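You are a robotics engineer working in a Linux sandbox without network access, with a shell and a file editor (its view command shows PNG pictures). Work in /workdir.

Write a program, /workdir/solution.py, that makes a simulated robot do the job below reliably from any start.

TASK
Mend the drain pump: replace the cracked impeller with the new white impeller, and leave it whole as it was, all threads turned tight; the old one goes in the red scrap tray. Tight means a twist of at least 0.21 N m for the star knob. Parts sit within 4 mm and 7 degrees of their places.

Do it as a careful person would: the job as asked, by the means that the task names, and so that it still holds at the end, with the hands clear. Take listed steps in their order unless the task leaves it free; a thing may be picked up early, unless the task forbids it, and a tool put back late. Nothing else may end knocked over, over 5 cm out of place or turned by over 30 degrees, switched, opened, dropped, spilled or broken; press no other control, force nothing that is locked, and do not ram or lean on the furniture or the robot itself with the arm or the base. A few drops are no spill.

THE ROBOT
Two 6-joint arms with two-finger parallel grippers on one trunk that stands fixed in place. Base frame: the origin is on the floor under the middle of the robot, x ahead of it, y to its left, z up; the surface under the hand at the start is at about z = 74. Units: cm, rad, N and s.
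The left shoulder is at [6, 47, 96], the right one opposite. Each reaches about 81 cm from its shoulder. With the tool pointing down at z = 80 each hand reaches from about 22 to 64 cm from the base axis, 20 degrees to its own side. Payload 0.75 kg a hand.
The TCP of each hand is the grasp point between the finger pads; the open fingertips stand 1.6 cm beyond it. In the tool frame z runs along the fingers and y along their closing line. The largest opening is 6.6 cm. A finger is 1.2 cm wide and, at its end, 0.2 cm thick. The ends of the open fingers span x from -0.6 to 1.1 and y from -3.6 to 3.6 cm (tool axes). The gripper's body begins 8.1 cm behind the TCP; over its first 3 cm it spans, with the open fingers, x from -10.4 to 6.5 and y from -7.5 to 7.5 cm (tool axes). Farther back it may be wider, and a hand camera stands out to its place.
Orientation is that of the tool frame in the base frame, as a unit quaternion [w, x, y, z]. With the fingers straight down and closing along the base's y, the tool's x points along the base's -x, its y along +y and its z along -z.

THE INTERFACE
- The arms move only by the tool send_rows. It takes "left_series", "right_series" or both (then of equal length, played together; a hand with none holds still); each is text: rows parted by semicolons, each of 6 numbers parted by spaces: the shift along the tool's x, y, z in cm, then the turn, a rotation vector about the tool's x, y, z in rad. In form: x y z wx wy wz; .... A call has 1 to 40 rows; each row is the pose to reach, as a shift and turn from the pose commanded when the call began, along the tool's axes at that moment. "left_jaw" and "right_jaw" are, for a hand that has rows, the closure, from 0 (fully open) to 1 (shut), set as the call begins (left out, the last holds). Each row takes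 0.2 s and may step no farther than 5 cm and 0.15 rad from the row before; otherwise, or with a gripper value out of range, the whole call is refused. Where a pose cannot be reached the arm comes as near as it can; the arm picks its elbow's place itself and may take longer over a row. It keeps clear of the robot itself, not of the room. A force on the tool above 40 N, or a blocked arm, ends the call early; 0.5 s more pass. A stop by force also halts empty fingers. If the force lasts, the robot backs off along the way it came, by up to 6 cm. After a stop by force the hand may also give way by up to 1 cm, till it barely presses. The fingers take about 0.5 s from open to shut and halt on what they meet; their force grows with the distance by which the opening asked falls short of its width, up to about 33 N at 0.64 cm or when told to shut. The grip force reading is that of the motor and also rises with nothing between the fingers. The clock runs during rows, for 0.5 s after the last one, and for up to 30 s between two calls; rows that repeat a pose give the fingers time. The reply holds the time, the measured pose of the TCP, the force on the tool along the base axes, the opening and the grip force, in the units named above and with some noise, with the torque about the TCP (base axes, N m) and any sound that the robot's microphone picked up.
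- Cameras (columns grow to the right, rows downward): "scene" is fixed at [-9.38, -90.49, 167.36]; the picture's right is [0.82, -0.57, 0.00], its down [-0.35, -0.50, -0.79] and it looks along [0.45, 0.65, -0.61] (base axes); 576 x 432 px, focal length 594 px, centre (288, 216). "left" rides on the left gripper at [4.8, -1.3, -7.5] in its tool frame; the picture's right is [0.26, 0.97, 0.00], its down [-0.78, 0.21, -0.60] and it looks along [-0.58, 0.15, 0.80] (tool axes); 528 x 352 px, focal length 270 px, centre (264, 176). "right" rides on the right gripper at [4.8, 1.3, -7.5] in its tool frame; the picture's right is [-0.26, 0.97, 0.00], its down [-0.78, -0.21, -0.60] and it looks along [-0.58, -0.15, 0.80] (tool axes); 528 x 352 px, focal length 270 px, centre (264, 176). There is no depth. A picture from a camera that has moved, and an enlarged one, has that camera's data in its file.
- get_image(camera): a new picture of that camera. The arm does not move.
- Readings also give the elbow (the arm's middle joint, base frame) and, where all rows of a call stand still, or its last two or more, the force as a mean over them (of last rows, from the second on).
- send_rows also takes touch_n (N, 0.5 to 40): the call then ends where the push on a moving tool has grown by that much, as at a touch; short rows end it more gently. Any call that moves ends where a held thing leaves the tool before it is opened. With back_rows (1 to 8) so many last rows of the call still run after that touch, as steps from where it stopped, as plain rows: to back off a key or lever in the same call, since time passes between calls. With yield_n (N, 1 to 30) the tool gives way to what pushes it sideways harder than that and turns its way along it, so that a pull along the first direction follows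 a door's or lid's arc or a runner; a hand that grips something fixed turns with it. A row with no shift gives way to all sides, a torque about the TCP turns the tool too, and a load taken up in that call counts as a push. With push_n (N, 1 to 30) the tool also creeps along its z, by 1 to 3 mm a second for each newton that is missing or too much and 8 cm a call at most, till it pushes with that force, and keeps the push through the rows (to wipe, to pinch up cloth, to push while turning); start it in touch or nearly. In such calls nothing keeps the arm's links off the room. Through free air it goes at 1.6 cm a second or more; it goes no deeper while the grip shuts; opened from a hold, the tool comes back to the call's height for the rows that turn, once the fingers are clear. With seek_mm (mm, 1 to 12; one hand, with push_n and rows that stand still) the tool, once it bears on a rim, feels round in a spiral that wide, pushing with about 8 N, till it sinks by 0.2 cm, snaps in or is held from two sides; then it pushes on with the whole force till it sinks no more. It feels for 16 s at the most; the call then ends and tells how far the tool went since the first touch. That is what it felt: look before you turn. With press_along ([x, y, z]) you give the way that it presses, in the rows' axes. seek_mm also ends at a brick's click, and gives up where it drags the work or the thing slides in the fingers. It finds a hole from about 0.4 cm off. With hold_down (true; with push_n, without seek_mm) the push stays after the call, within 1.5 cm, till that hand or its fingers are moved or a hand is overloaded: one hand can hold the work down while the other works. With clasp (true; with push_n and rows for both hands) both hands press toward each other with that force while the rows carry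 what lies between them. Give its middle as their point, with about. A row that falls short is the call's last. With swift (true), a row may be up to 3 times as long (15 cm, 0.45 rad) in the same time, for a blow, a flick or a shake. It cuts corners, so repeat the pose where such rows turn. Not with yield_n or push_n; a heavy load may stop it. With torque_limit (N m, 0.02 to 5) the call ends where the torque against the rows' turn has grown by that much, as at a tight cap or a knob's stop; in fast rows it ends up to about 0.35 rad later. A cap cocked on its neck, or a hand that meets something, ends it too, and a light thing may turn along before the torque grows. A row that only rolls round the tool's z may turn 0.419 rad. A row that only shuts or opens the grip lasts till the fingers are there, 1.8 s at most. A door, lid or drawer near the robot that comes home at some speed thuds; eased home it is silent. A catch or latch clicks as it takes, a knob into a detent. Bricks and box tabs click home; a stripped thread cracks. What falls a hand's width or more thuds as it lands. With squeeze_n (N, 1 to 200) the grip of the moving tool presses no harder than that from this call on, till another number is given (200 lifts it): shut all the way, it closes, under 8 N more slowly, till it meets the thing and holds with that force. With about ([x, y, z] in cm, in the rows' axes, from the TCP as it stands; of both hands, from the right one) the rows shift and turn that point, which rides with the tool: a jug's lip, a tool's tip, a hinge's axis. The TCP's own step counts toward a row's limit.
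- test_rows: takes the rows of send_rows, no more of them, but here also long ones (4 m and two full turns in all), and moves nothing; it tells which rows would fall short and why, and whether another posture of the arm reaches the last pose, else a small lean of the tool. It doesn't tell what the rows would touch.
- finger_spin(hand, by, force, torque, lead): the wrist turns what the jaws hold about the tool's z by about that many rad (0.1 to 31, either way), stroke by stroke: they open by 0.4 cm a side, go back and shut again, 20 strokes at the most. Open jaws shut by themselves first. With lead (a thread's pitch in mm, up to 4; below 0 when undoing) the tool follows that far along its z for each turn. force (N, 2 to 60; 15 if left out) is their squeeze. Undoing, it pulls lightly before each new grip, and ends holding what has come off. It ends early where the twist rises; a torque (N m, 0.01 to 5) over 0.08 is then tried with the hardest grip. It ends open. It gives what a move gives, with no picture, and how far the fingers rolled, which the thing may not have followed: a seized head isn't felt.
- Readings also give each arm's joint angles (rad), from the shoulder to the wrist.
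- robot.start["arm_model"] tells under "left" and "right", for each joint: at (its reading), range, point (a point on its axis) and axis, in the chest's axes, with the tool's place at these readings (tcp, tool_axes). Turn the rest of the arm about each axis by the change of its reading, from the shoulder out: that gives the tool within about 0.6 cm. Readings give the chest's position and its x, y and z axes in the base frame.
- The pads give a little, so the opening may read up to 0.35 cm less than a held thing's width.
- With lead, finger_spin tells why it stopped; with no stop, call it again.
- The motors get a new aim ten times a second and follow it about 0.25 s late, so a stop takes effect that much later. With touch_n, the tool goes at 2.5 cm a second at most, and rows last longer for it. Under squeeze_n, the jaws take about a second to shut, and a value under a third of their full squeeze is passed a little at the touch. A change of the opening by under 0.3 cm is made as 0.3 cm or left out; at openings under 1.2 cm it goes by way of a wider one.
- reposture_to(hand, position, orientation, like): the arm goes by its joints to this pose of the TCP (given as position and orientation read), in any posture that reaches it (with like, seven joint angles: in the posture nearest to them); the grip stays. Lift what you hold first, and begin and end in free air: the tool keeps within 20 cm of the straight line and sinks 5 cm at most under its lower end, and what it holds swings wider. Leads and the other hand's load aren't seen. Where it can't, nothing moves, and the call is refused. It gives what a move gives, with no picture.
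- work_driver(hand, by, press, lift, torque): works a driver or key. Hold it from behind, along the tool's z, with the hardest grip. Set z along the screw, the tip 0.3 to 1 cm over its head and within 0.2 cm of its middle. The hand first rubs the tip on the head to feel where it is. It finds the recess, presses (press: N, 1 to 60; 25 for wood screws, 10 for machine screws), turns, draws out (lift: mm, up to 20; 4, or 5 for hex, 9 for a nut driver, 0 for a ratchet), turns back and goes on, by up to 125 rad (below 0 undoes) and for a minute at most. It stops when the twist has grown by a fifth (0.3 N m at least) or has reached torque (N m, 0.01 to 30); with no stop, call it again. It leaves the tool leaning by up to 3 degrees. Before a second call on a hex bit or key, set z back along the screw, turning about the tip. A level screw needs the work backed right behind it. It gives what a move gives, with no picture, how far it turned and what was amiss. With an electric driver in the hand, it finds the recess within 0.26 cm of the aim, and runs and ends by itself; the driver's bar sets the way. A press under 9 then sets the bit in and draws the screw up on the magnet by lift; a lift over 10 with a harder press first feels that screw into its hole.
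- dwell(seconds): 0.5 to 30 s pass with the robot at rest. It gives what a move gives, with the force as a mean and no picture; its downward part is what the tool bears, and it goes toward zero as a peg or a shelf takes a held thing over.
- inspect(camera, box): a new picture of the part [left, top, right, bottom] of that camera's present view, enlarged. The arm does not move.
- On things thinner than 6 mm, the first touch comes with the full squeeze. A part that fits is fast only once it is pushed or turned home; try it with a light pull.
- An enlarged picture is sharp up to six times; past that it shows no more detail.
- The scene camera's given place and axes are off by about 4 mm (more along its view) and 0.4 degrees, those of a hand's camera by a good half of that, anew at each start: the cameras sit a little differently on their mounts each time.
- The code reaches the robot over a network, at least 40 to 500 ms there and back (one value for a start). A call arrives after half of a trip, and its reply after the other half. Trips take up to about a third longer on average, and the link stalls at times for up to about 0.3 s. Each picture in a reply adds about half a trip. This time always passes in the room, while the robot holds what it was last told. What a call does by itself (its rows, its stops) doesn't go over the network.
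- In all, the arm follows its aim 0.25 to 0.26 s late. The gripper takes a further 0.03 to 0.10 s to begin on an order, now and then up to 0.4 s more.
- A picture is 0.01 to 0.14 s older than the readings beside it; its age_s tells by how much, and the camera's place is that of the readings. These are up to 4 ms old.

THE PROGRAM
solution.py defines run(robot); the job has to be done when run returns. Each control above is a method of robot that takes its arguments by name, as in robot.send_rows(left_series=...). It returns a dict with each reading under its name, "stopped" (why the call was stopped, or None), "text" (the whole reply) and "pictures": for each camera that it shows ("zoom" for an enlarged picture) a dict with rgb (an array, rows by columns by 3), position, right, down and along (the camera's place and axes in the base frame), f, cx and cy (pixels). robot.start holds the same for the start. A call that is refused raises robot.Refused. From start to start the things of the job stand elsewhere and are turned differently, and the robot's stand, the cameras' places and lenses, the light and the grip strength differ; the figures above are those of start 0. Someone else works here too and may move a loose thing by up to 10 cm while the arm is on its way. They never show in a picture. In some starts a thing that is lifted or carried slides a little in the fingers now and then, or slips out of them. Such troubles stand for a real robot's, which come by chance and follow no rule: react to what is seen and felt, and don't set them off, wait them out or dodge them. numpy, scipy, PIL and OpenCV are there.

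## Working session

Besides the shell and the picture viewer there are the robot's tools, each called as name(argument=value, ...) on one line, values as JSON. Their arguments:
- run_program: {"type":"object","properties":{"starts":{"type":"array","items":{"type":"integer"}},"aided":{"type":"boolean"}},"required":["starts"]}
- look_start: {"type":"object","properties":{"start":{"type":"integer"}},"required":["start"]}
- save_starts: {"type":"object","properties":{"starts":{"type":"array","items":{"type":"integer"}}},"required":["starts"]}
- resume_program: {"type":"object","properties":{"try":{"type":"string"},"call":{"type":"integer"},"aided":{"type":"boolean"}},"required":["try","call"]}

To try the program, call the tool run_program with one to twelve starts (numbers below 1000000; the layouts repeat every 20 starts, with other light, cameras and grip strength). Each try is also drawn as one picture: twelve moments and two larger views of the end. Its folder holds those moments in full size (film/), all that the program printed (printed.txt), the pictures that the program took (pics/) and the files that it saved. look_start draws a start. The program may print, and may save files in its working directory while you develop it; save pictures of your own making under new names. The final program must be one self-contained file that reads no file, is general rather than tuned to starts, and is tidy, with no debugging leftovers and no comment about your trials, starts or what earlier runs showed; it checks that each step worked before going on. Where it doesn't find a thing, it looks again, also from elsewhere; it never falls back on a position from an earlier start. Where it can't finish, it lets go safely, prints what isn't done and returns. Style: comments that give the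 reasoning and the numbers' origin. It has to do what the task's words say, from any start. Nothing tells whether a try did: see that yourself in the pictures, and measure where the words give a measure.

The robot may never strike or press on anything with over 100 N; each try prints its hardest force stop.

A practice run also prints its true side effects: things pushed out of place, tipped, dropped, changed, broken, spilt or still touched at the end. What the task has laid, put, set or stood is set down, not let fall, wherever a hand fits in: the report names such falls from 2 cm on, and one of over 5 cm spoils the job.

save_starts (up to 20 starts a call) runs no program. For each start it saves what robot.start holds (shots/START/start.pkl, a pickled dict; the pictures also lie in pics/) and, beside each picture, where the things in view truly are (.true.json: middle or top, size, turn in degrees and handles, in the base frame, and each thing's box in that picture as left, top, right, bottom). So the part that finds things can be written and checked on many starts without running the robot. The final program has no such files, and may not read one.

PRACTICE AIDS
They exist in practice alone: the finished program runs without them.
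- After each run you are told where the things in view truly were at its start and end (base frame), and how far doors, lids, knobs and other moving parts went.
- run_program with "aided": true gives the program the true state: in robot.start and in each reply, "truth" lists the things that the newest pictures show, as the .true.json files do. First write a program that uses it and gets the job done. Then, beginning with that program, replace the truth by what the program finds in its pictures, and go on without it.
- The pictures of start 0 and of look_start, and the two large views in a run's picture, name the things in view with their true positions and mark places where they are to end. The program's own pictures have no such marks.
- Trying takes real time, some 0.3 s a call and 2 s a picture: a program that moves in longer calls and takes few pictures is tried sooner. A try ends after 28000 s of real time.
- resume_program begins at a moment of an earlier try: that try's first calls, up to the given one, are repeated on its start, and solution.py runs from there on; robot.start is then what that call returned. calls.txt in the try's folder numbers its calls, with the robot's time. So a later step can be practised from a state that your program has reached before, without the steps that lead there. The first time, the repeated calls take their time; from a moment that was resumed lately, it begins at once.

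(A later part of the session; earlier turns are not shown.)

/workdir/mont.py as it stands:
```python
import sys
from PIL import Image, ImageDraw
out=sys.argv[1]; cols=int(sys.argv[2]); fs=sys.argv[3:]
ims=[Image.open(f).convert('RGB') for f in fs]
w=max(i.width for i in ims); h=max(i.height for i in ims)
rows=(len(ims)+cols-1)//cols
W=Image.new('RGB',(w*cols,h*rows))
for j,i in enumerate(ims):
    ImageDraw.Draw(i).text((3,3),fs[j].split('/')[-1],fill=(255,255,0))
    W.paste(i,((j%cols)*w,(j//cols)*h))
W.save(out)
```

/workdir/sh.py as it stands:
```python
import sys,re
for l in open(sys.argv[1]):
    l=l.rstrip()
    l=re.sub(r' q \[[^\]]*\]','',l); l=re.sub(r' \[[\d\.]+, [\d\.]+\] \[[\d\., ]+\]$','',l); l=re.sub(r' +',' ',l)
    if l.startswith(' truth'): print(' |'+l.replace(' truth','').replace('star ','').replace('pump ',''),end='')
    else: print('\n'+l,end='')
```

```bash
cd /workdir && python3 sh.py runs/018_start14/log.txt | cut -c1-220; cd runs/018_start14; ls [dk]0*.png | tr '\n' ' '; python3 ../../mont.py ../../m0.png 3 d004* d005* d008* d011* d012* d013* d014* k*pulled*
```

```text
seat 0.9974595800296893
 see pump 0.69 409 [ 35.843 -14.886 74. ] 0.004 0.001
#224 view t 510.4 p [32.66 -9.62 91.88] tilt [ 12.2 -19.8] gap 6.61 gf 0.1 F [ 2.9 -4.9 0.8] M [0.06, -0.03, -0.04]
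 see pump 0.72 388 [ 35.853 -14.878 74. ] -0.000 0.001
#226 view t 513.6 p [ 29.63 -11.95 88.73] tilt [ 28.2 -16.7] gap 6.61 gf 0.1 F [ 0.3 -2.1 1.2] M [0.04, 0.03, 0.01]
 see pump 0.68 426 [ 35.845 -14.877 74. ] 0.002 0.001
#228 view t 517.8 p [36.69 -9.1 88.92] tilt [ -2.3 -28.2] gap 6.61 gf 0.1 F [ 1.4 -2.1 0.6] M [-0.05, -0.06, 0.02]
 see pump 0.67 373 [ 35.856 -14.882 74. ] 0.001 0.001
#230 view t 521.9 p [36.15 -6.92 86.34] tilt [ 0.3 -40.5] gap 6.61 gf 0.1 F [ 0.1 -1.3 -0.9] M [0.02, 0.03, -0.03]
[ 0.009 0.003 0.004 -0.015 0.006 -0.048 0.116 -0.252 0.354 0.008 -0.005 0.001 -0. -0.001 -0. ]
 see pump 0.65 135 [ 35.937 -15.059 74. ] -0.006 0.001
#233 view t 530.1 p [ 36.07 -21.99 89.24] tilt [ 0.1 47.1] gap 6.19 gf 0.1 F [ 0.6 -0.3 0.6] M [-0.04, 0.01, -0.04]
 see pump 0.47 327 [ 35.934 -15.062 74. ] -0.005 0.000
 see pump 0.53 422 [ 35.927 -15.071 74. ] -0.005 0.000
#242 touch t 544.5 p [-0.11 -1.94 6.97] tilt [-0.3 47. ] gap 6.19 gf 0.0 F [-2.1 -0.9 -0.2] M [-0.06, -0.16, -0.02]
 see pump 0.49 520 [ 35.929 -15.07 74. ] -0.005 0.000
CKPT two 243
#244 press t 547.4 p [ 0.32 -1.5 6.95] tilt [-0.1 47.7] gap 6.23 gf 1.4 F [-0.9 0. 9.4] M [0.05, 0.31, 0.04]
#245 press t 551.2 p [ 0.16 -1.06 6.84] tilt [ 0.2 48.6] gap 6.26 gf 1.9 F [-4.3 -3. 20.3] M [0.24, 0.84, 0.11]
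 #246 send_rows {} stopped in row 17 (right hand): the force on the tool passed its limit at 41 N (the readings are from after the stop); the commanded pose is now the measured one
#246 press t 555.0 p [ 0.2 -0.79 6.95] tilt [-0.5 49.2] gap 6.26 gf 1.7 F [-2.9 -2.9 3.5] M [-0.09, 0.19, 0.13]
 see pump 0.50 535 [ 35.929 -15.07 74. ] -0.005 0.000 | motor [36.1, -14.9, 77.5] yaw -90.0 tilt 0
 see pump 0.62 322 [ 35.859 -14.885 74. ] 0.000 0.001
#250 appr t 559.2 p [-0.01 4.66 11.92] tilt [ -0.1 -40.3] gap 4.79 gf 0.1 F [-0.7 1.1 -0.5] M [-0.05, -0.01, -0.03]
 see pump 0.54 374 [ 35.862 -14.891 74. ] -0.000 0.001
#253 appr t 563.2 p [-0.03 2.48 9.87] tilt [ -0.2 -40.5] gap 4.79 gf 0.0 F [-0.8 0.7 -0.7] M [-0.01, 0.02, -0.02]
 see pump 0.45 469 [ 35.864 -14.894 74. ] -0.000 0.001
#259 gripped t 571.6 p [-0.02 0.21 8.06] tilt [ -0.1 -40.7] gap 3.67 gf 33.4 F [ 1.8 -0.3 0.8] M [0.07, 0.01, -0.05]
#261 pull t 574.0 p [-0. 0.27 8.02] tilt [ -0. -40.4] gap 3.67 gf 33.3 F [-0.1 -2.4 -3.2] M [-0.2, -0.1, -0.02]
 R [-0.6 0.5 1. ] [ 0.088 -0.789 6.867]
#262 pull t 576.7 p [-0.04 0.35 8.03] tilt [ -0.1 -40.3] gap 3.67 gf 33.2 F [ 2.9 -4.7 -2.2] M [-0.08, -0.09, 0.05]
 R [-0.9 0.1 2. ] [ 0.027 -0.729 6.867]
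#263 pull t 579.9 p [-0.1 0.43 8.08] tilt [ -0.2 -40.1] gap 3.67 gf 33.0 F [ 5.8 -8.1 -5.8] M [0.09, -0.14, 0.03]
 R [-0.3 0.4 1.5] [ 0.027 -0.729 6.867]
#264 pull t 583.7 p [-0.15 0.68 8.07] tilt [ -0.6 -39.6] gap 3.67 gf 33.1 F [ 3.7 -4.6 -3.7] M [0.22, -0.15, -0.1]
 R [-1. -0.1 1.6] [-0.004 -0.7 6.867]
#265 pull t 588.0 p [-0.17 0.86 8.11] tilt [ -0.5 -39.3] gap 3.67 gf 32.9 F [ 4.7 -7.3 -7.3] M [-0.12, -0.26, -0.14]
 R [-2.2 -1. 1.8] [ 0.023 -0.687 6.948]
#266 pull t 592.8 p [-0.27 1.04 8.1 ] tilt [ -0.8 -38.8] gap 3.67 gf 32.7 F [ 5.7 -7.7 -7.5] M [0.22, -0.23, -0.02]
 R [-1.6 -0.2 2.5] [ 0.023 -0.687 6.948]
 #267 send_rows {} heard: pop
#267 pull t 598.0 p [ 0.04 0.44 10.8 ] tilt [ -0. -40.4] gap 3.67 gf 33.0 F [ 1.4 -1.6 -1.7] M [-0.04, -0.03, 0.0]
 R [-0.9 -0.1 2.4] [ 0.023 -0.687 6.948] | motor [35.8, -14.0, 77.5] yaw -91.0 tilt 0 | cracked impeller [36.1, -14.7, 83.3] yaw -90.0 tilt 1
CKPT pulled 269
d001_L.png d002_L.png d003_L.png d004_L.png d005_R.png d006_R.png d007_R.png d008_R.png d009_R.png d010_L.png d011_L.png d012_two.png d013_L.png d014_two.png k015_pulled.png k016_pulled.png 
```

View /workdir/m0.png

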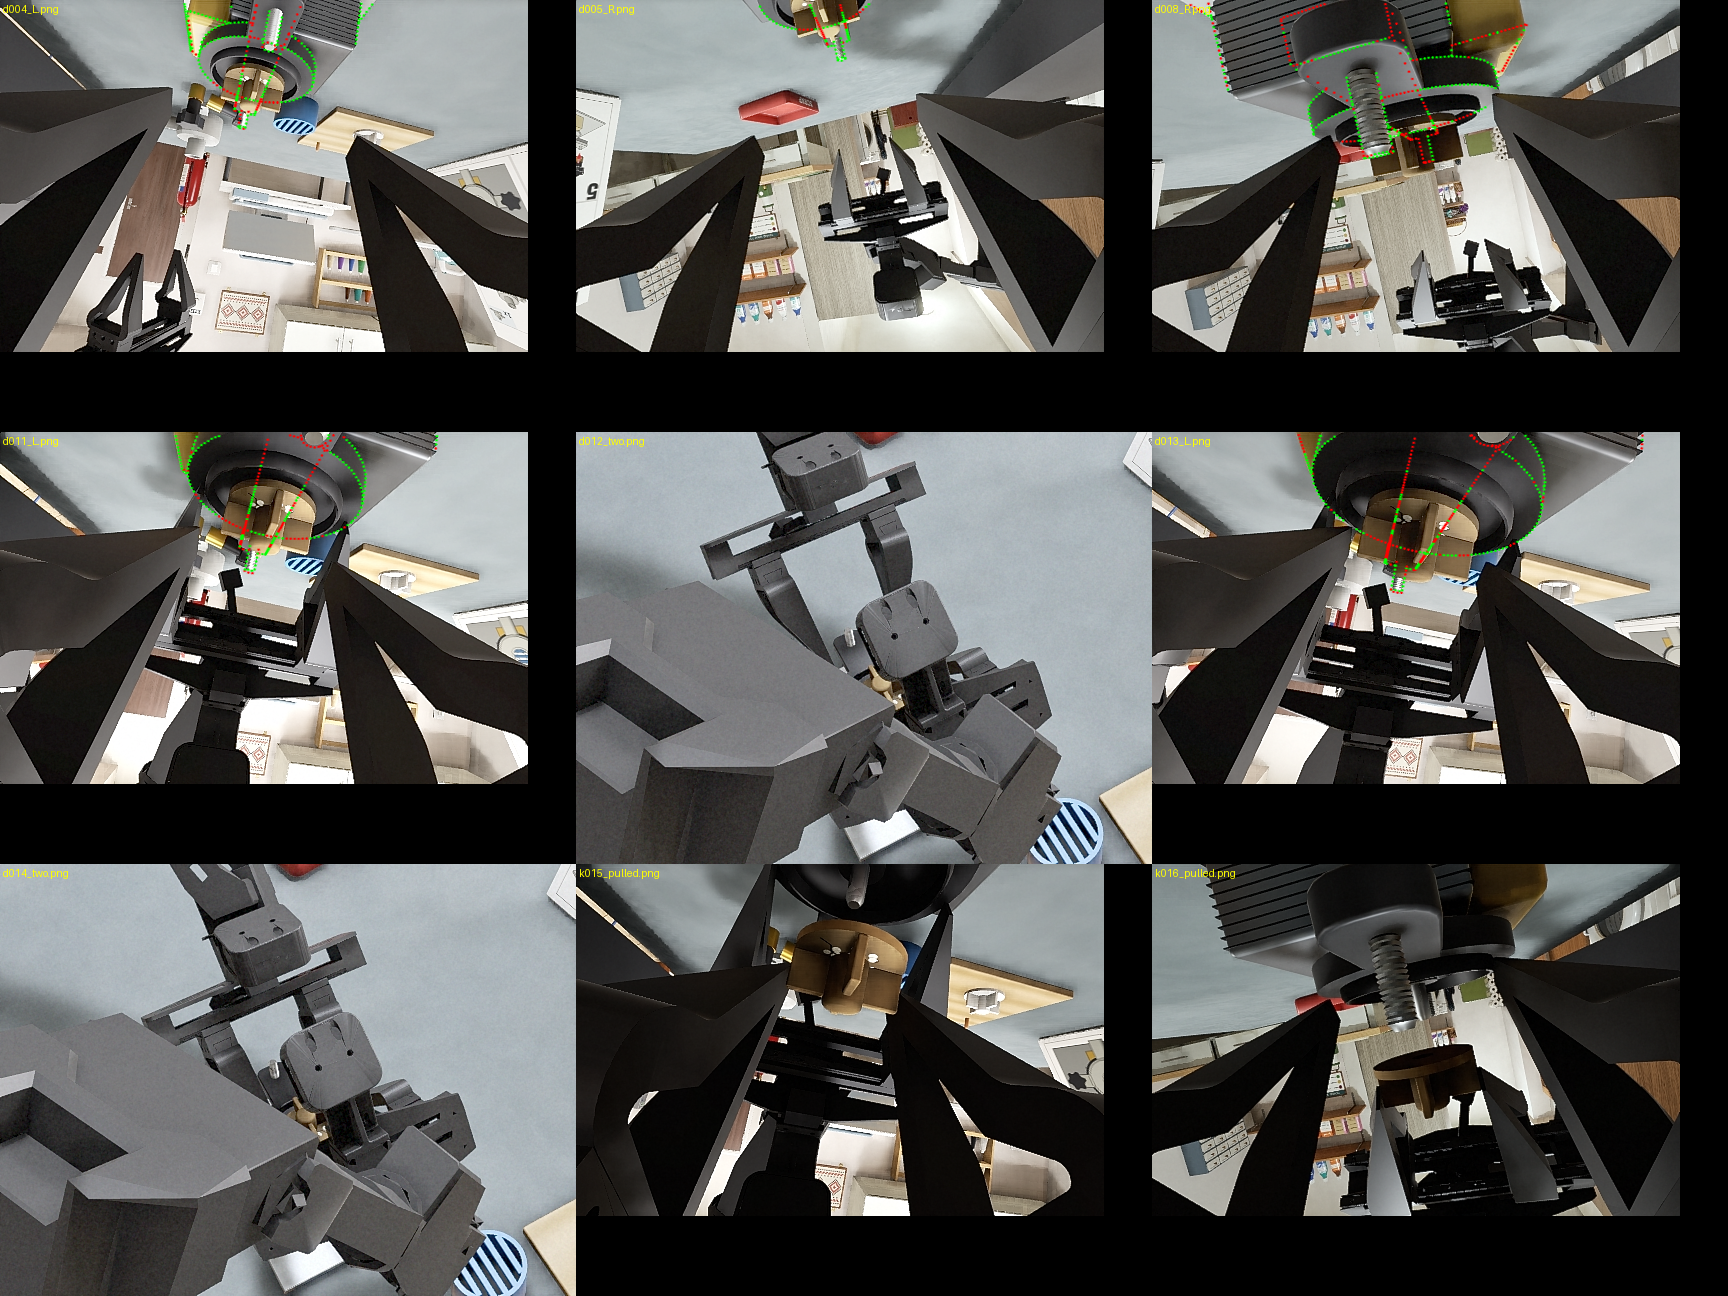

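```bash
cd /workdir && ls && cat mk.sh && wc -l src/* *.py && cat src/a_geom.py src/b_view.py
```

```text
G.pkl
G2.pkl
__pycache__
base0.py
base5.py
dev.py
devtail.py
exp1.py
exp2.py
exp3.py
exp4.py
exp5.py
exp6.py
exp7.py
exp8.py
exp9.py
fits.pkl
g1.py
g2.py
g3.py
g4.py
g5.py
k1.py
k2.py
m0.png
m1.png
mk.sh
mont.py
old_d_hand.py
pics
q1.py
runs
sh.py
shots
solution.py
src
start0
top.py
vt.py
#!/bin/bash
# mk.sh experiment.py : builds a development solution.py
cd /workdir; cat src/[a-e]_*.py devtail.py "$@" > solution.py; python3 -m py_compile solution.py
   165 src/a_geom.py
   139 src/b_view.py
    61 src/c_parts.py
   254 src/d_hand.py
    35 base0.py
    58 base5.py
    94 dev.py
    64 devtail.py
    49 exp1.py
    14 exp2.py
    14 exp3.py
    14 exp4.py
     8 exp5.py
    21 exp6.py
    18 exp7.py
    17 exp8.py
    27 exp9.py
    20 g1.py
    28 g2.py
    22 g3.py
    31 g4.py
    18 g5.py
    31 k1.py
    11 k2.py
    11 mont.py
   192 old_d_hand.py
    28 q1.py
     6 sh.py
   768 solution.py
    13 top.py
    17 vt.py
  2248 total
import cv2
import numpy as np
from scipy.spatial.transform import Rotation

# ---------------------------------------------------------------------------
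# Poses: 4 x 4 matrices, lengths in cm.
# ---------------------------------------------------------------------------

UP = np.array([0.0, 0.0, 1.0])


def turn(vector):
    return cv2.Rodrigues(np.asarray(vector, float))[0]


def turn_vector(matrix):
    return Rotation.from_matrix(matrix[:3, :3]).as_rotvec()


def pose(place=(0, 0, 0), axes=None):
    result = np.eye(4)
    result[:3, 3] = place
    if axes is not None:
        result[:3, :3] = axes
    return result


def standing(place, yaw=0.0):
    return pose(place, turn([0, 0, yaw]))


def nudge(six):
    """The pose for a shift and a rotation vector."""
    return pose(six[:3], turn(six[3:]))


def as_six(matrix):
    return np.r_[matrix[:3, 3], turn_vector(matrix)]


def inverse(matrix):
    return pose(-matrix[:3, :3].T @ matrix[:3, 3], matrix[:3, :3].T)


def carry(matrix, points):
    return np.asarray(points, float) @ matrix[:3, :3].T + matrix[:3, 3]


def shifted(matrix, shift):
    return pose(matrix[:3, 3] + shift, matrix[:3, :3])


def norm(vectors):
    return np.linalg.norm(vectors, axis=-1)


def unit(vectors):
    return vectors / (norm(vectors)[..., None] + 1e-12)


def yaw_of(matrix):
    return np.arctan2(matrix[1, 0] - matrix[0, 1], matrix[0, 0] + matrix[1, 1])


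def tilt_of(matrix):
    return np.arccos(np.clip(matrix[2, 2], -1, 1))


def wrap(angle, period=2 * np.pi):
    return (angle + period / 2) % period - period / 2


# ---------------------------------------------------------------------------
# Shapes: convex solids that hide what is behind them, and edges to look for.
# ---------------------------------------------------------------------------

def ring(radius, z, x=0.0, y=0.0, count=32):
    angles = np.arange(count) * 2 * np.pi / count
    return np.c_[x + radius * np.cos(angles), y + radius * np.sin(angles), np.full(count, z)]


def loop(corners):
    return np.stack([corners, np.roll(corners, -1, 0)], 1)


def line(*corners):
    corners = np.array(corners, float)
    return np.stack([corners[:-1], corners[1:]], 1)


class Solid:
    """The body between two like outlines. `show` names the edges that a picture
    shows: l(ow outline), h(igh outline), s(ides; of a round body its two flanks)."""

    def __init__(self, low, high, show="lhs", round_=False):
        self.low, self.high = np.asarray(low, float), np.asarray(high, float)
        self.show, self.round = show, round_
        middle = (self.low.mean(0) + self.high.mean(0)) / 2
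        along = np.roll(self.low + self.high, -1, 0) - self.low - self.high
        cap = np.cross(along[0], along[len(along) // 4 or 1])
        normals = unit(np.vstack([np.cross(along, self.high - self.low), cap, cap]))
        anchors = np.vstack([self.low, self.low[0], self.high[0]])
        normals *= np.sign(((anchors - middle) * normals).sum(1))[:, None]
        self.normals, self.offsets = normals, (normals * anchors).sum(1)
        self.middle, self.reach = middle, norm(np.vstack([self.low, self.high]) - middle).max()

    def edges(self, eye):
        found = [loop(outline) for key, outline in (("l", self.low), ("h", self.high))
                 if key in self.show]
        if "s" in self.show:
            sides = np.stack([self.low, self.high], 1)
            if self.round:
                facing = self.normals[:-2] @ eye > self.offsets[:-2]
                sides = sides[facing != np.roll(facing, 1)]
            found.append(sides)
        return np.concatenate(found) if found else np.zeros((0, 2, 3))

    def hides(self, eye, points):
        """Which points lie in or behind it; it is shaved by 0.15 mm to spare its own edges."""
        rays = points - eye
        share = np.clip(rays @ (self.middle - eye) / (rays * rays).sum(1), 0, 1)
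        near = np.flatnonzero(norm(eye + share[:, None] * rays - self.middle) < self.reach)
        slope = rays[near] @ self.normals.T
        cut = (self.offsets - 0.015 - self.normals @ eye) / np.where(slope == 0, 1e-12, slope)
        enter = np.where(slope < 0, cut, 0).max(1, initial=0)
        leave = np.where(slope >= 0, cut, 1).min(1, initial=1)
        hidden = np.zeros(len(points), bool)
        hidden[near] = enter < leave
        return hidden


def drum(radius, z0, z1, x=0.0, y=0.0, top_radius=None, show="lhs"):
    return Solid(ring(radius, z0, x, y), ring(top_radius or radius, z1, x, y), show, True)


def block(x0, x1, y0, y1, z0, z1, show="lhs"):
    corners = np.array([[x0, y0], [x1, y0], [x1, y1], [x0, y1]])
    return Solid(np.c_[corners, [z0] * 4], np.c_[corners, [z1] * 4], show)


def placed(solid, matrix):
    return Solid(carry(matrix, solid.low), carry(matrix, solid.high), solid.show, solid.round)


class Shape:
    """Solids, and further edges (bores, ribs) that belong to none of them."""

    def __init__(self, solids, marks=()):
        self.solids, self.marks = list(solids), list(marks)

    def edges(self, eye):
        return np.concatenate([solid.edges(eye) for solid in self.solids] + self.marks)

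    def hides(self, eye, points):
        hidden = np.zeros(len(points), bool)
        for solid in self.solids:
            hidden |= solid.hides(eye, points)
        return hidden

    def at(self, matrix):
        return Shape([placed(solid, matrix) for solid in self.solids],
                     [carry(matrix, mark) for mark in self.marks])

    def __add__(self, other):
        return Shape(self.solids + other.solids, self.marks + other.marks)


# ---------------------------------------------------------------------------
# Pictures: fitting a shape's edges to the edges in a picture.
# ---------------------------------------------------------------------------

def lookup(image, spots):
    """Values between pixels; a pixel's middle lies at +0.5."""
    flat = (spots.reshape(-1, 2) - 0.5).astype(np.float32)
    count = len(flat)
    grid = np.resize(flat, (-(-count // 512) or 1, 512, 2))
    values = cv2.remap(image, grid, None, cv2.INTER_LINEAR, borderMode=cv2.BORDER_CONSTANT)
    return values.reshape((-1,) + image.shape[2:])[:count].reshape(spots.shape[:-1] + image.shape[2:])


class View:
    """One picture. Things are placed in its camera's frame (x right, y down, z ahead)."""

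    def __init__(self, picture):
        self.rgb = np.asarray(picture["rgb"], np.uint8)
        self.focal = float(picture["f"])
        self.centre = np.array([picture["cx"], picture["cy"]], float)
        self.size = np.array(self.rgb.shape[1::-1])
        axes = np.array([picture["right"], picture["down"], picture["along"]], float).T
        self.given = pose(picture["position"], Rotation.from_matrix(axes).as_matrix())
        self.blocked = np.zeros(self.rgb.shape[:2], np.float32)
        # The square root of the brightness lifts the edges between dark parts.
        self.tone = np.sqrt(self.rgb.astype(np.float32) + 12) * 22
        self.fields = {}

    def project(self, points):
        return self.centre + self.focal * points[..., :2] / np.maximum(points[..., 2:], 0.3)

    def rays(self, spots):
        flat = (np.asarray(spots, float) - self.centre) / self.focal
        return np.concatenate([flat, np.ones(flat.shape[:-1] + (1,))], -1)

    def usable(self, spots):
        inside = ((spots > 3) & (spots < self.size - 3)).all(-1)
        return inside & (lookup(self.blocked, spots) < 0.1)

    def edge_field(self, blur):
        """Per pixel, the cosine and sine of twice the edge's normal, times a strength that
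        levels off at 1: a faint, true edge then counts nearly like a bright one."""
        if blur not in self.fields:
            soft = cv2.GaussianBlur(self.tone, (0, 0), 0.9)
            gx, gy = cv2.Sobel(soft, -1, 1, 0) / 8, cv2.Sobel(soft, -1, 0, 1) / 8
            power = (gx * gx + gy * gy).mean(2)
            field = np.dstack([(gx * gx - gy * gy).mean(2), 2 * (gx * gy).mean(2)])
            field = field / (power + 16)[..., None] * (self.blocked < 0.1)[..., None]
            self.fields[blur] = cv2.GaussianBlur(field, (0, 0), blur) * np.float32(max(1, blur / 1.5))
        return self.fields[blur]

    def outline(self, shape, where, others=(), spacing=3.0, clip=True):
        """Points on the shape's visible edges, in its own frame, with the edges' directions."""
        eye = inverse(where)[:3, 3]
        edges = shape.edges(eye)
        ends = carry(where, edges)
        lengths = norm(np.diff(self.project(ends), axis=1))[:, 0] * (ends[..., 2].min(1) > 1)
        bounds = np.r_[0, np.cumsum(np.minimum(lengths, 1500))]
        stations = np.arange(spacing / 2, bounds[-1], spacing)
        index = np.searchsorted(bounds, stations) - 1
        share = (stations - bounds[index]) / np.diff(bounds)[index]
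        runs = edges[index, 1] - edges[index, 0]
        points = edges[index, 0] + share[:, None] * runs
        if clip:
            keep = self.usable(self.project(carry(where, points)))
            points, runs = points[keep], runs[keep]
        keep = ~shape.hides(eye, points)
        for other, other_where in others:
            back = inverse(other_where)
            keep &= ~other.hides(back[:3, 3], carry(back @ where, points))
        return points[keep], unit(runs[keep])

    def spots_and_normals(self, where, points, runs):
        spots = self.project(carry(where, points))
        along = unit(self.project(carry(where, points + 0.02 * runs)) - spots)
        return spots, along[..., ::-1] * [1, -1]

    def agreement(self, spots, normals, blur):
        """Per spot, how well an edge of the picture runs that way (-1 to 1)."""
        field = lookup(self.edge_field(blur), spots)
        nx, ny = normals[..., 0], normals[..., 1]
        return field[..., 0] * (nx * nx - ny * ny) + field[..., 1] * 2 * nx * ny

    def nearest_edges(self, spots, normals, width):
        """Per spot, the distance along its normal to the likeliest edge, and a weight."""
        steps = np.arange(-np.ceil(2 * width + 2), np.ceil(2 * width + 2) + 0.1, 0.5)
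        across = spots[:, None] + steps[None, :, None] * normals[:, None]
        along = (normals[:, ::-1] * [1, -1])[:, None]
        profile = sum(lookup(self.tone, across + k * along) for k in (-1.5, -0.5, 0.5, 1.5)) / 4
        slope = np.zeros(profile.shape[:2])
        slope[:, 2:-2] = norm(profile[:, 4:] + profile[:, 3:-1] - profile[:, 1:-3] - profile[:, :-4]) / 5.2
        before, here, after = slope[:, 2:-4], slope[:, 3:-3], slope[:, 4:-2]
        strength = here ** 2 / (here ** 2 + 25) * ((here > before) & (here >= after))
        strength *= self.usable(across[:, 3:-3])
        # A sharpened picture has faint echoes beside each true edge.
        strength *= np.minimum(1, 2 * here / (cv2.dilate(here, np.ones((1, 11))) + 1e-6)) ** 2
        best = np.argmax(strength * np.exp(-0.5 * (steps[3:-3] / width) ** 2), 1)
        pick = np.arange(len(spots)), best
        bend = np.minimum(before[pick] - 2 * here[pick] + after[pick], -1e-6)
        fine = np.clip(0.25 * (before[pick] - after[pick]) / bend, -0.25, 0.25)
        return steps[3:-3][best] + fine, strength[pick]

    def fit(self, shape, where, spread, others=(), widths=(4, 2.5, 1.5, 1, 1), prior=None):
        """Refines a shape's pose. `spread` is how far the pose may be off `prior` along and
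        about the shape's own axes (six standard deviations, or their covariance)."""
        spread = np.asarray(spread, float)
        stiffness = np.diag(spread ** -2) if spread.ndim == 1 else np.linalg.inv(spread)
        prior = where if prior is None else prior
        for width in widths:
            points, runs = self.outline(shape, where, others)
            if len(points) < 8:
                return Fit(where, np.zeros((6, 6)), 0.0, 0)
            spots, normals = self.spots_and_normals(where, points, runs)
            distance, strength = self.nearest_edges(spots, normals, width)
            goals = spots + distance[:, None] * normals
            for _ in range(4):
                seen = carry(where, points)
                miss = ((goals - self.project(seen)) * normals).sum(1)
                pull = np.c_[normals, -(normals * seen[:, :2]).sum(1) / seen[:, 2]]
                pull = (pull * self.focal / seen[:, 2:]) @ where[:3, :3]
                rows = np.c_[pull, np.cross(points, pull)]
                # Neighbouring points err alike, so each counts as good to 1.5 px only.
                weight = strength / (1 + (miss / (0.7 * width)) ** 2) ** 2 / 1.5 ** 2
                information = rows.T @ (rows * weight[:, None])
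                off = as_six(inverse(prior) @ where)
                step = np.linalg.solve(information + stiffness, rows.T @ (weight * miss) - stiffness @ off)
                where = where @ nudge(step)
        hits = strength * (np.abs(miss) < 1.2)
        return Fit(where, information, hits.mean(), len(hits))


class Fit:
    """A pose in the camera's frame, how firmly the picture pins it, which share of the
    outline was found, and how many points the outline had."""

    def __init__(self, where, information, share, count):
        self.where, self.information, self.share, self.count = where, information, share, count
```

```bash
cd /workdir && cat src/c_parts.py src/d_hand.py
```

```text
# ---------------------------------------------------------------------------
# The fingers and the parts. All sizes were measured in pictures.
# ---------------------------------------------------------------------------

def finger_edges(gap):
    """The outline of the two finger blades, in the tool frame."""
    marks = []
    for side in (-1, 1):
        y = gap / 2
        marks.append(line([1.585, side * (y + 1.753), -2.0], [0.842, side * (y + 0.243), 1.58]))
        marks.append(line([0.842, side * y, 1.58], [-0.115, side * y, 1.58],
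                          [-1.755, side * (y + 0.449), -3.0]))
    return Shape([], marks)


def mask_fingers(view, tool_where, gap):
    """Blanks out each finger's blade and knuckle."""
    blade = [[0.84, 0, 1.58], [-0.115, 0, 1.58], [-2.5, 0.65, -5.0], [0.0, 5.0, -5.0],
             [2.2, 3.0, -5.0], [0.84, 0.24, 1.58]]
    knuckle = [[2.6, 0.5, -4.6], [2.95, 2.4, -4.85], [2.9, 2.8, -5.6], [0.0, 5.0, -5.5],
               [-2.5, 0.65, -5.5], [2.6, 0.5, -5.8]]
    mask = np.zeros(view.blocked.shape, np.uint8)
    for side in (-1, 1):
        for piece in (blade, knuckle):
            corners = (np.array(piece) + [0, gap / 2, 0]) * [1, side, 1]
            spots = view.project(carry(tool_where, corners)) - 0.5
            cv2.fillConvexPoly(mask, cv2.convexHull(np.round(spots).astype(np.int32)), 1)
    margin = 2 * int(view.focal / 100 + 0.5) + 1
    view.blocked = cv2.dilate(mask, np.ones((margin, margin))).astype(np.float32)


# The pump's frame lies on the table under the shaft, x away from the outlet, y along the
# studs. Each loose part's frame lies in the middle of its underside.
STUD_Y, STUD_TOP = 5.7, 7.0
FLANGE_Z, EAR_Z = 5.3, 5.95
KNOB_HEAD, KNOB_TOP = 3.87, 5.08
KNOB_PLACES = [np.array([0, side * STUD_Y, EAR_Z]) for side in (-1, 1)]


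def star(z):
    """The knob's outline: six lobes, one of them on its x axis."""
    angles = np.radians([0, 7, 13, 21, 30, 39, 47, 53])
    radii = np.tile([1.58, 1.56, 1.40, 1.25, 1.21, 1.25, 1.40, 1.56], 6)
    angles = (angles + np.arange(6)[:, None] * np.pi / 3).ravel()
    return np.c_[radii * np.cos(angles), radii * np.sin(angles), np.full(48, z)]


MOTOR = Shape([block(-5.78, 5.78, -7.48, 7.48, 0, 0.58, "h"),
               block(-2.17, 5.0, -3.23, 3.23, 0.6, 3.7, "ls"),
               block(-4.55, -2.17, -2.1, 2.1, 0.9, 3.75, "h"),
               drum(3.7, 4.47, FLANGE_Z),
               block(-0.9, 0.9, -6.7, 6.7, 4.47, FLANGE_Z)])
HOUSING = Shape([drum(3.41, 0, 3.38), drum(3.41, 3.38, 3.9, top_radius=3.11, show="hs"),
                 drum(1.4, 3.9, 6.6), block(-0.98, 0.98, -6.7, 6.7, 0.05, 0.62),
                 placed(drum(1.0, 3.0, 6.22), pose([0, 0, 1.98], turn([0, -np.pi / 2, 0])))],
                [loop(ring(1.06, 6.6))])
KNOB = Shape([drum(0.88, 0, 1.8), drum(0.88, 1.8, KNOB_HEAD, show="s"),
              drum(1.3, KNOB_HEAD + 0.02, KNOB_TOP - 0.02, show="")],
             [loop(star(KNOB_HEAD)), loop(star(KNOB_TOP))])


# ---------------------------------------------------------------------------
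# A hand: where it truly is, and how to get it to a pose in spite of friction.
# ---------------------------------------------------------------------------

DOWN = np.diag([-1.0, 1.0, -1.0])       # fingers down, closing along the base's y
JOINTS = [0, 1, 3, 4, 5, 6]             # the third of the seven readings is always 0
OPEN = 6.6
# What is learnt from pictures, with its spread before the first: six joint offsets, a shift
# of the base, the camera's seat, and the part of the joint offsets that passes with a move
# (the readings come in steps of 0.0015 rad).
OFFSETS, SHIFT, SEAT, PASSING = slice(0, 6), slice(6, 9), slice(9, 15), slice(15, 21)
PASSING_SPREAD = 0.0009
FIRST_SPREAD = np.r_[0.03, 0.02, 0.02, 0.05, 0.05, 0.06, [0.6] * 3,
                     0.06, 0.04, 0.08, [0.004] * 3, [PASSING_SPREAD] * 6]
# A joint rests short of its command by its sag, plus or minus its friction (rad), and each
# new command misses by some jitter. These are first guesses; every move refines them.
SAG = np.array([0.0, -0.017, -0.008, 0.0, 0.0, 0.0])
FRICTION = np.array([0.004, 0.011, 0.006, 0.001, 0.001, 0.004])
JITTER = np.array([0.0015, 0.002, 0.002, 0.002, 0.003, 0.003])


class Hand:
    def __init__(self, robot, side):
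        self.robot, self.side = robot, side
        model, chest = robot.start["arm_model"][side], robot.start["chest position"]
        self.zero = np.array(model["at"])[JOINTS]
        self.pivots = np.array(model["point"])[JOINTS] + chest
        self.axes = unit(np.array(model["axis"])[JOINTS])
        self.rest = pose(np.add(model["tcp"], chest),
                         Rotation.from_matrix(np.array(model["tool_axes"]).T).as_matrix())
        self.shoulder = self.pivots[1]
        self.errors, self.doubt = np.zeros(21), np.diag(FIRST_SPREAD ** 2)
        self.things = {}
        self.lag = np.c_[SAG, FRICTION]
        self.lag_doubt = np.array([np.diag([0.005, friction / 3]) ** 2 for friction in FRICTION])
        self.joints = self.zero
        self.read(robot.start)
        self.aim = self.forward(self.joints)
        self.seat = inverse(View(robot.start["pictures"][side]).given) @ self.aim

    # -- kinematics

    def chain(self, joints):
        """The tool's pose for these joint angles, and its Jacobian in the base's axes."""
        moved, axes, pivots = np.eye(4), [], []
        for axis, pivot, angle in zip(self.axes, self.pivots, joints - self.zero):
            axes.append(moved[:3, :3] @ axis)
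            pivots.append(carry(moved, pivot))
            rotation = turn(axis * angle)
            moved = moved @ pose(pivot - rotation @ pivot, rotation)
        tool = moved @ self.rest
        return tool, np.c_[np.cross(axes, tool[:3, 3] - pivots), axes].T

    def forward(self, joints):
        return self.chain(joints)[0]

    def tool(self, errors=None):
        """Where the tool truly is, as far as the pictures have told."""
        errors = self.errors if errors is None else errors
        return shifted(self.forward(self.joints + errors[OFFSETS] + errors[PASSING]), errors[SHIFT])

    def tool_in_camera(self, errors=None):
        return self.seat @ nudge((self.errors if errors is None else errors)[SEAT])

    def camera(self, errors=None):
        return self.tool(errors) @ inverse(self.tool_in_camera(errors))

    def joints_for(self, goal):
        """The readings at which the tool truly has this pose, elbow up."""
        offsets = self.errors[OFFSETS] + self.errors[PASSING]
        goal, joints = shifted(goal, -self.errors[SHIFT]), self.joints + offsets
        for _ in range(60):
            tool, jacobian = self.chain(joints)
            miss = np.r_[goal[:3, 3] - tool[:3, 3], turn_vector(goal[:3, :3] @ tool[:3, :3].T)]
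            step = np.linalg.solve(jacobian, miss)
            joints = joints + step * min(1, 0.3 / (np.abs(step).max() + 1e-9))
            joints[2] = max(joints[2], 0.3)     # the elbow is straight at 0.2
            joints[4] = max(joints[4], 0.1)     # and the wrist at 0
            if np.abs(step).max() < 1e-5:
                break
        joints = joints - offsets
        joints[5] = np.clip(wrap(joints[5]), -3.0, 3.0)
        return joints

    def bearing(self, place):
        return np.arctan2(*(place - self.shoulder)[1::-1])

    def lean_needed(self, place):
        """The least lean at which the tool reaches this place. The wrist is 20 cm behind the
        TCP; of the 60.6 cm to the wrist 58 are used, as the joints jitter near full stretch."""
        offset = place - self.shoulder - self.errors[SHIFT]
        leans = np.arange(0, 1.2, 0.005)
        stretch = np.hypot(norm(offset[:2]) - 20 * np.sin(leans), offset[2] + 20 * np.cos(leans))
        return leans[np.argmax(stretch <= max(58, stretch.min()))]

    def pointing(self, place, yaw=None, lean=0.0):
        """A tool pose with the fingers down, leaning away from the shoulder by `lean` or as
        much more as it takes. Without a yaw they close across the line to the shoulder."""
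        place = np.asarray(place, float)
        bearing = self.bearing(place)
        lean = max(lean, self.lean_needed(place))
        tip = turn(lean * np.array([np.sin(bearing), -np.cos(bearing), 0]))
        return pose(place, tip @ turn([0, 0, bearing if yaw is None else yaw]) @ DOWN)

    # -- readings and pictures

    def read(self, reply):
        joints = np.array(reply[self.side + "_joint angles"])[JOINTS]
        moved = np.abs(joints - self.joints)
        keep, fresh = np.ones(len(self.errors)), np.zeros(len(self.errors))
        keep[PASSING] = np.exp(-np.minimum(moved / 0.02, 2))
        fresh[PASSING] = (1 - keep[PASSING] ** 2) * PASSING_SPREAD ** 2
        fresh[OFFSETS] = 0.002 ** 2 * moved[:5].sum()       # the links bend with the posture
        self.errors = self.errors * keep
        self.doubt = self.doubt * np.outer(keep, keep) + np.diag(fresh)
        self.joints, self.reply = joints, reply
        self.gap = reply[self.side + "_finger_gap"]
        self.force = np.array(reply[self.side + "_force"])

    def look(self, box=None):
        if box is None:
            view = View(self.robot.get_image(camera=self.side)["pictures"][self.side])
        else:
            reply = self.robot.inspect(camera=self.side, box=[float(edge) for edge in box])
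            view = View(reply["pictures"]["zoom"])
        mask_fingers(view, self.tool_in_camera(), self.gap)
        return view

    def note(self, name, where, spread):
        """Puts a thing into the filter, or puts it there anew, with six standard deviations."""
        if name in self.things:
            slot = self.things[name][1]
        else:
            slot = slice(len(self.errors), len(self.errors) + 6)
            self.errors, self.doubt = np.pad(self.errors, (0, 6)), np.pad(self.doubt, (0, 6))
        self.things[name] = where, slot
        self.errors[slot] = self.doubt[slot] = self.doubt[:, slot] = 0
        self.loosen(name, spread)

    def loosen(self, name, spread):
        """The thing may have moved by this much."""
        slot = self.things[name][1]
        self.doubt[slot, slot] += np.diag(np.square(spread))

    def where(self, name, errors=None):
        start, slot = self.things[name]
        return start @ nudge((self.errors if errors is None else errors)[slot])

    def expect(self, name):
        """Where a thing should appear, and how that hangs on the filter's errors."""
        def seen(errors):
            return inverse(self.camera(errors)) @ self.where(name, errors)
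        where, slopes = seen(self.errors), np.zeros((6, len(self.errors)))
        for index in np.r_[:21, self.things[name][1]]:
            errors = self.errors.copy()
            errors[index] += 1e-5
            slopes[:, index] = as_six(inverse(where) @ seen(errors)) / 1e-5
        return where, slopes

    def learn_from(self, view, name, shape, others=(), start=None, widths=(4, 2.5, 1.5, 1, 1),
                   least=0.4):
        """One Kalman step on a picture of a noted thing. The shapes are right to about
        0.2 mm and 0.1 degrees, so no picture counts for more than that."""
        where, slopes = self.expect(name)
        spread = slopes @ self.doubt @ slopes.T + np.diag([0.02] * 3 + [0.002] * 3) ** 2
        fit = view.fit(shape, where if start is None else start, spread, others, widths, where)
        if fit.share >= least:
            gain = self.doubt @ slopes.T
            self.errors = self.errors + gain @ np.linalg.solve(spread, as_six(inverse(where) @ fit.where))
            weight = np.linalg.solve(np.eye(6) + fit.information @ spread, fit.information)
            self.doubt = self.doubt - gain @ weight @ gain.T
        return fit

    # -- moving

    def send(self, aims, jaw=None, **options):
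        """Plays a list of commanded poses."""
        rows = np.round([as_six(inverse(self.aim) @ aim) for aim in aims], 5)
        options[self.side + "_series"] = ";".join(" ".join(f"{x:.5f}" for x in row) for row in rows)
        if jaw is not None:
            options[self.side + "_jaw"] = float(np.clip(1 - jaw / OPEN, 0, 1))
        self.read(self.robot.send_rows(**options))
        self.aim = self.aim @ nudge(rows[-1])
        if self.reply["stopped"] or "push_n" in options or "yield_n" in options:
            self.forget_aim()
        return self.reply["stopped"]

    def forget_aim(self):
        """After a call that moved the command by itself, it is taken to lie at the readings."""
        self.aim = self.forward(self.joints)
        self.lag_doubt[:, 0, 0] += FRICTION ** 2

    def resync(self):
        """Makes the commanded pose known again: only reposture_to takes an absolute one."""
        self.aim = self.forward(self.joints + self.lag_at(self.joints)[0])
        x, y, z, w = Rotation.from_matrix(self.aim[:3, :3]).as_quat().tolist()
        self.read(self.robot.reposture_to(hand=self.side, position=self.aim[:3, 3].tolist(),
                                          orientation=[w, x, y, z]))

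    def move(self, goal, jaw=None, speed=4.0, rest=3, learn=True, **options):
        """One straight move, `speed` cm a row at most. Each joint's command leads it by its
        friction from the first row on, and drops back at the end so that it doesn't creep."""
        start, end = self.joints, self.joints_for(goal)
        side = np.clip((end - start) / 0.003, -1, 1)
        sag, friction = self.lag_at(end)
        lead = sag + side * friction
        first, last = self.forward(start + lead), self.forward(end + lead)
        swing = np.abs(end - start)
        turning = max(norm(self.chain(start + share * (end - start))[1][3:] @ (end - start))
                      for share in (0, 0.5, 1))
        count = int(1.5 * max(norm(last[:3, 3] - first[:3, 3]) / speed, turning / 0.135)) + 1
        aims = [first]
        for share in np.arange(1, count + 1) / count:
            share = share ** 2 * (3 - 2 * share)
            aims.append(pose(first[:3, 3] + share * (last[:3, 3] - first[:3, 3]),
                             self.forward(start + lead + share * (end - start))[:3, :3]))
        aims += [last] * rest + [self.forward(end + sag)] * bool(rest)
        for index in range(0, len(aims), 40):
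            if self.send(aims[index:index + 40], jaw, **options):
                return self.reply["stopped"]
        self.lag_doubt[:, 0, 0] += (0.008 * swing[1:3].sum() * FRICTION / FRICTION.max()) ** 2 + 0.0005 ** 2
        if learn and rest:
            self.learn_lag(side, end - self.joints)
        return None

    def lag_at(self, joints):
        """Sag and friction; the shoulder's grow with the reach, and are noted as at 44 cm."""
        reach = norm((carry(self.forward(joints), [0, 0, -12]) - self.shoulder)[:2])
        return self.lag.T * [1, reach / 44, 1, 1, 1, 1]

    def learn_lag(self, side, miss):
        """One Kalman step per joint on its sag and its friction."""
        for joint in range(6):
            slope, doubt = np.array([1, side[joint]]), self.lag_doubt[joint]
            # A joint that had no way to go tells little: it may rest anywhere in its friction.
            noise = JITTER[joint] ** 2 + ((1 - abs(side[joint])) * FRICTION[joint]) ** 2
            gain = doubt @ slope / (slope @ doubt @ slope + noise)
            self.lag[joint] += gain * np.clip(miss[joint], -0.02, 0.02)
            self.lag_doubt[joint] = doubt - np.outer(gain, slope @ doubt) + np.diag([0, FRICTION[joint] / 15]) ** 2

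    def settle(self, goal, within=0.1, tries=6, **options):
        """Moves until the tool is within so many cm (and a tenth as many rad) of the goal."""
        for _ in range(tries):
            stopped = self.move(goal, **options)
            miss = as_six(inverse(self.tool()) @ goal)
            if stopped or (norm(miss[:3]) < within and norm(miss[3:]) < within / 10):
                return stopped
        return None

    def jaws(self, opening, rows=3, **options):
        self.send([self.aim] * rows, opening, **options)
        return self.gap
```

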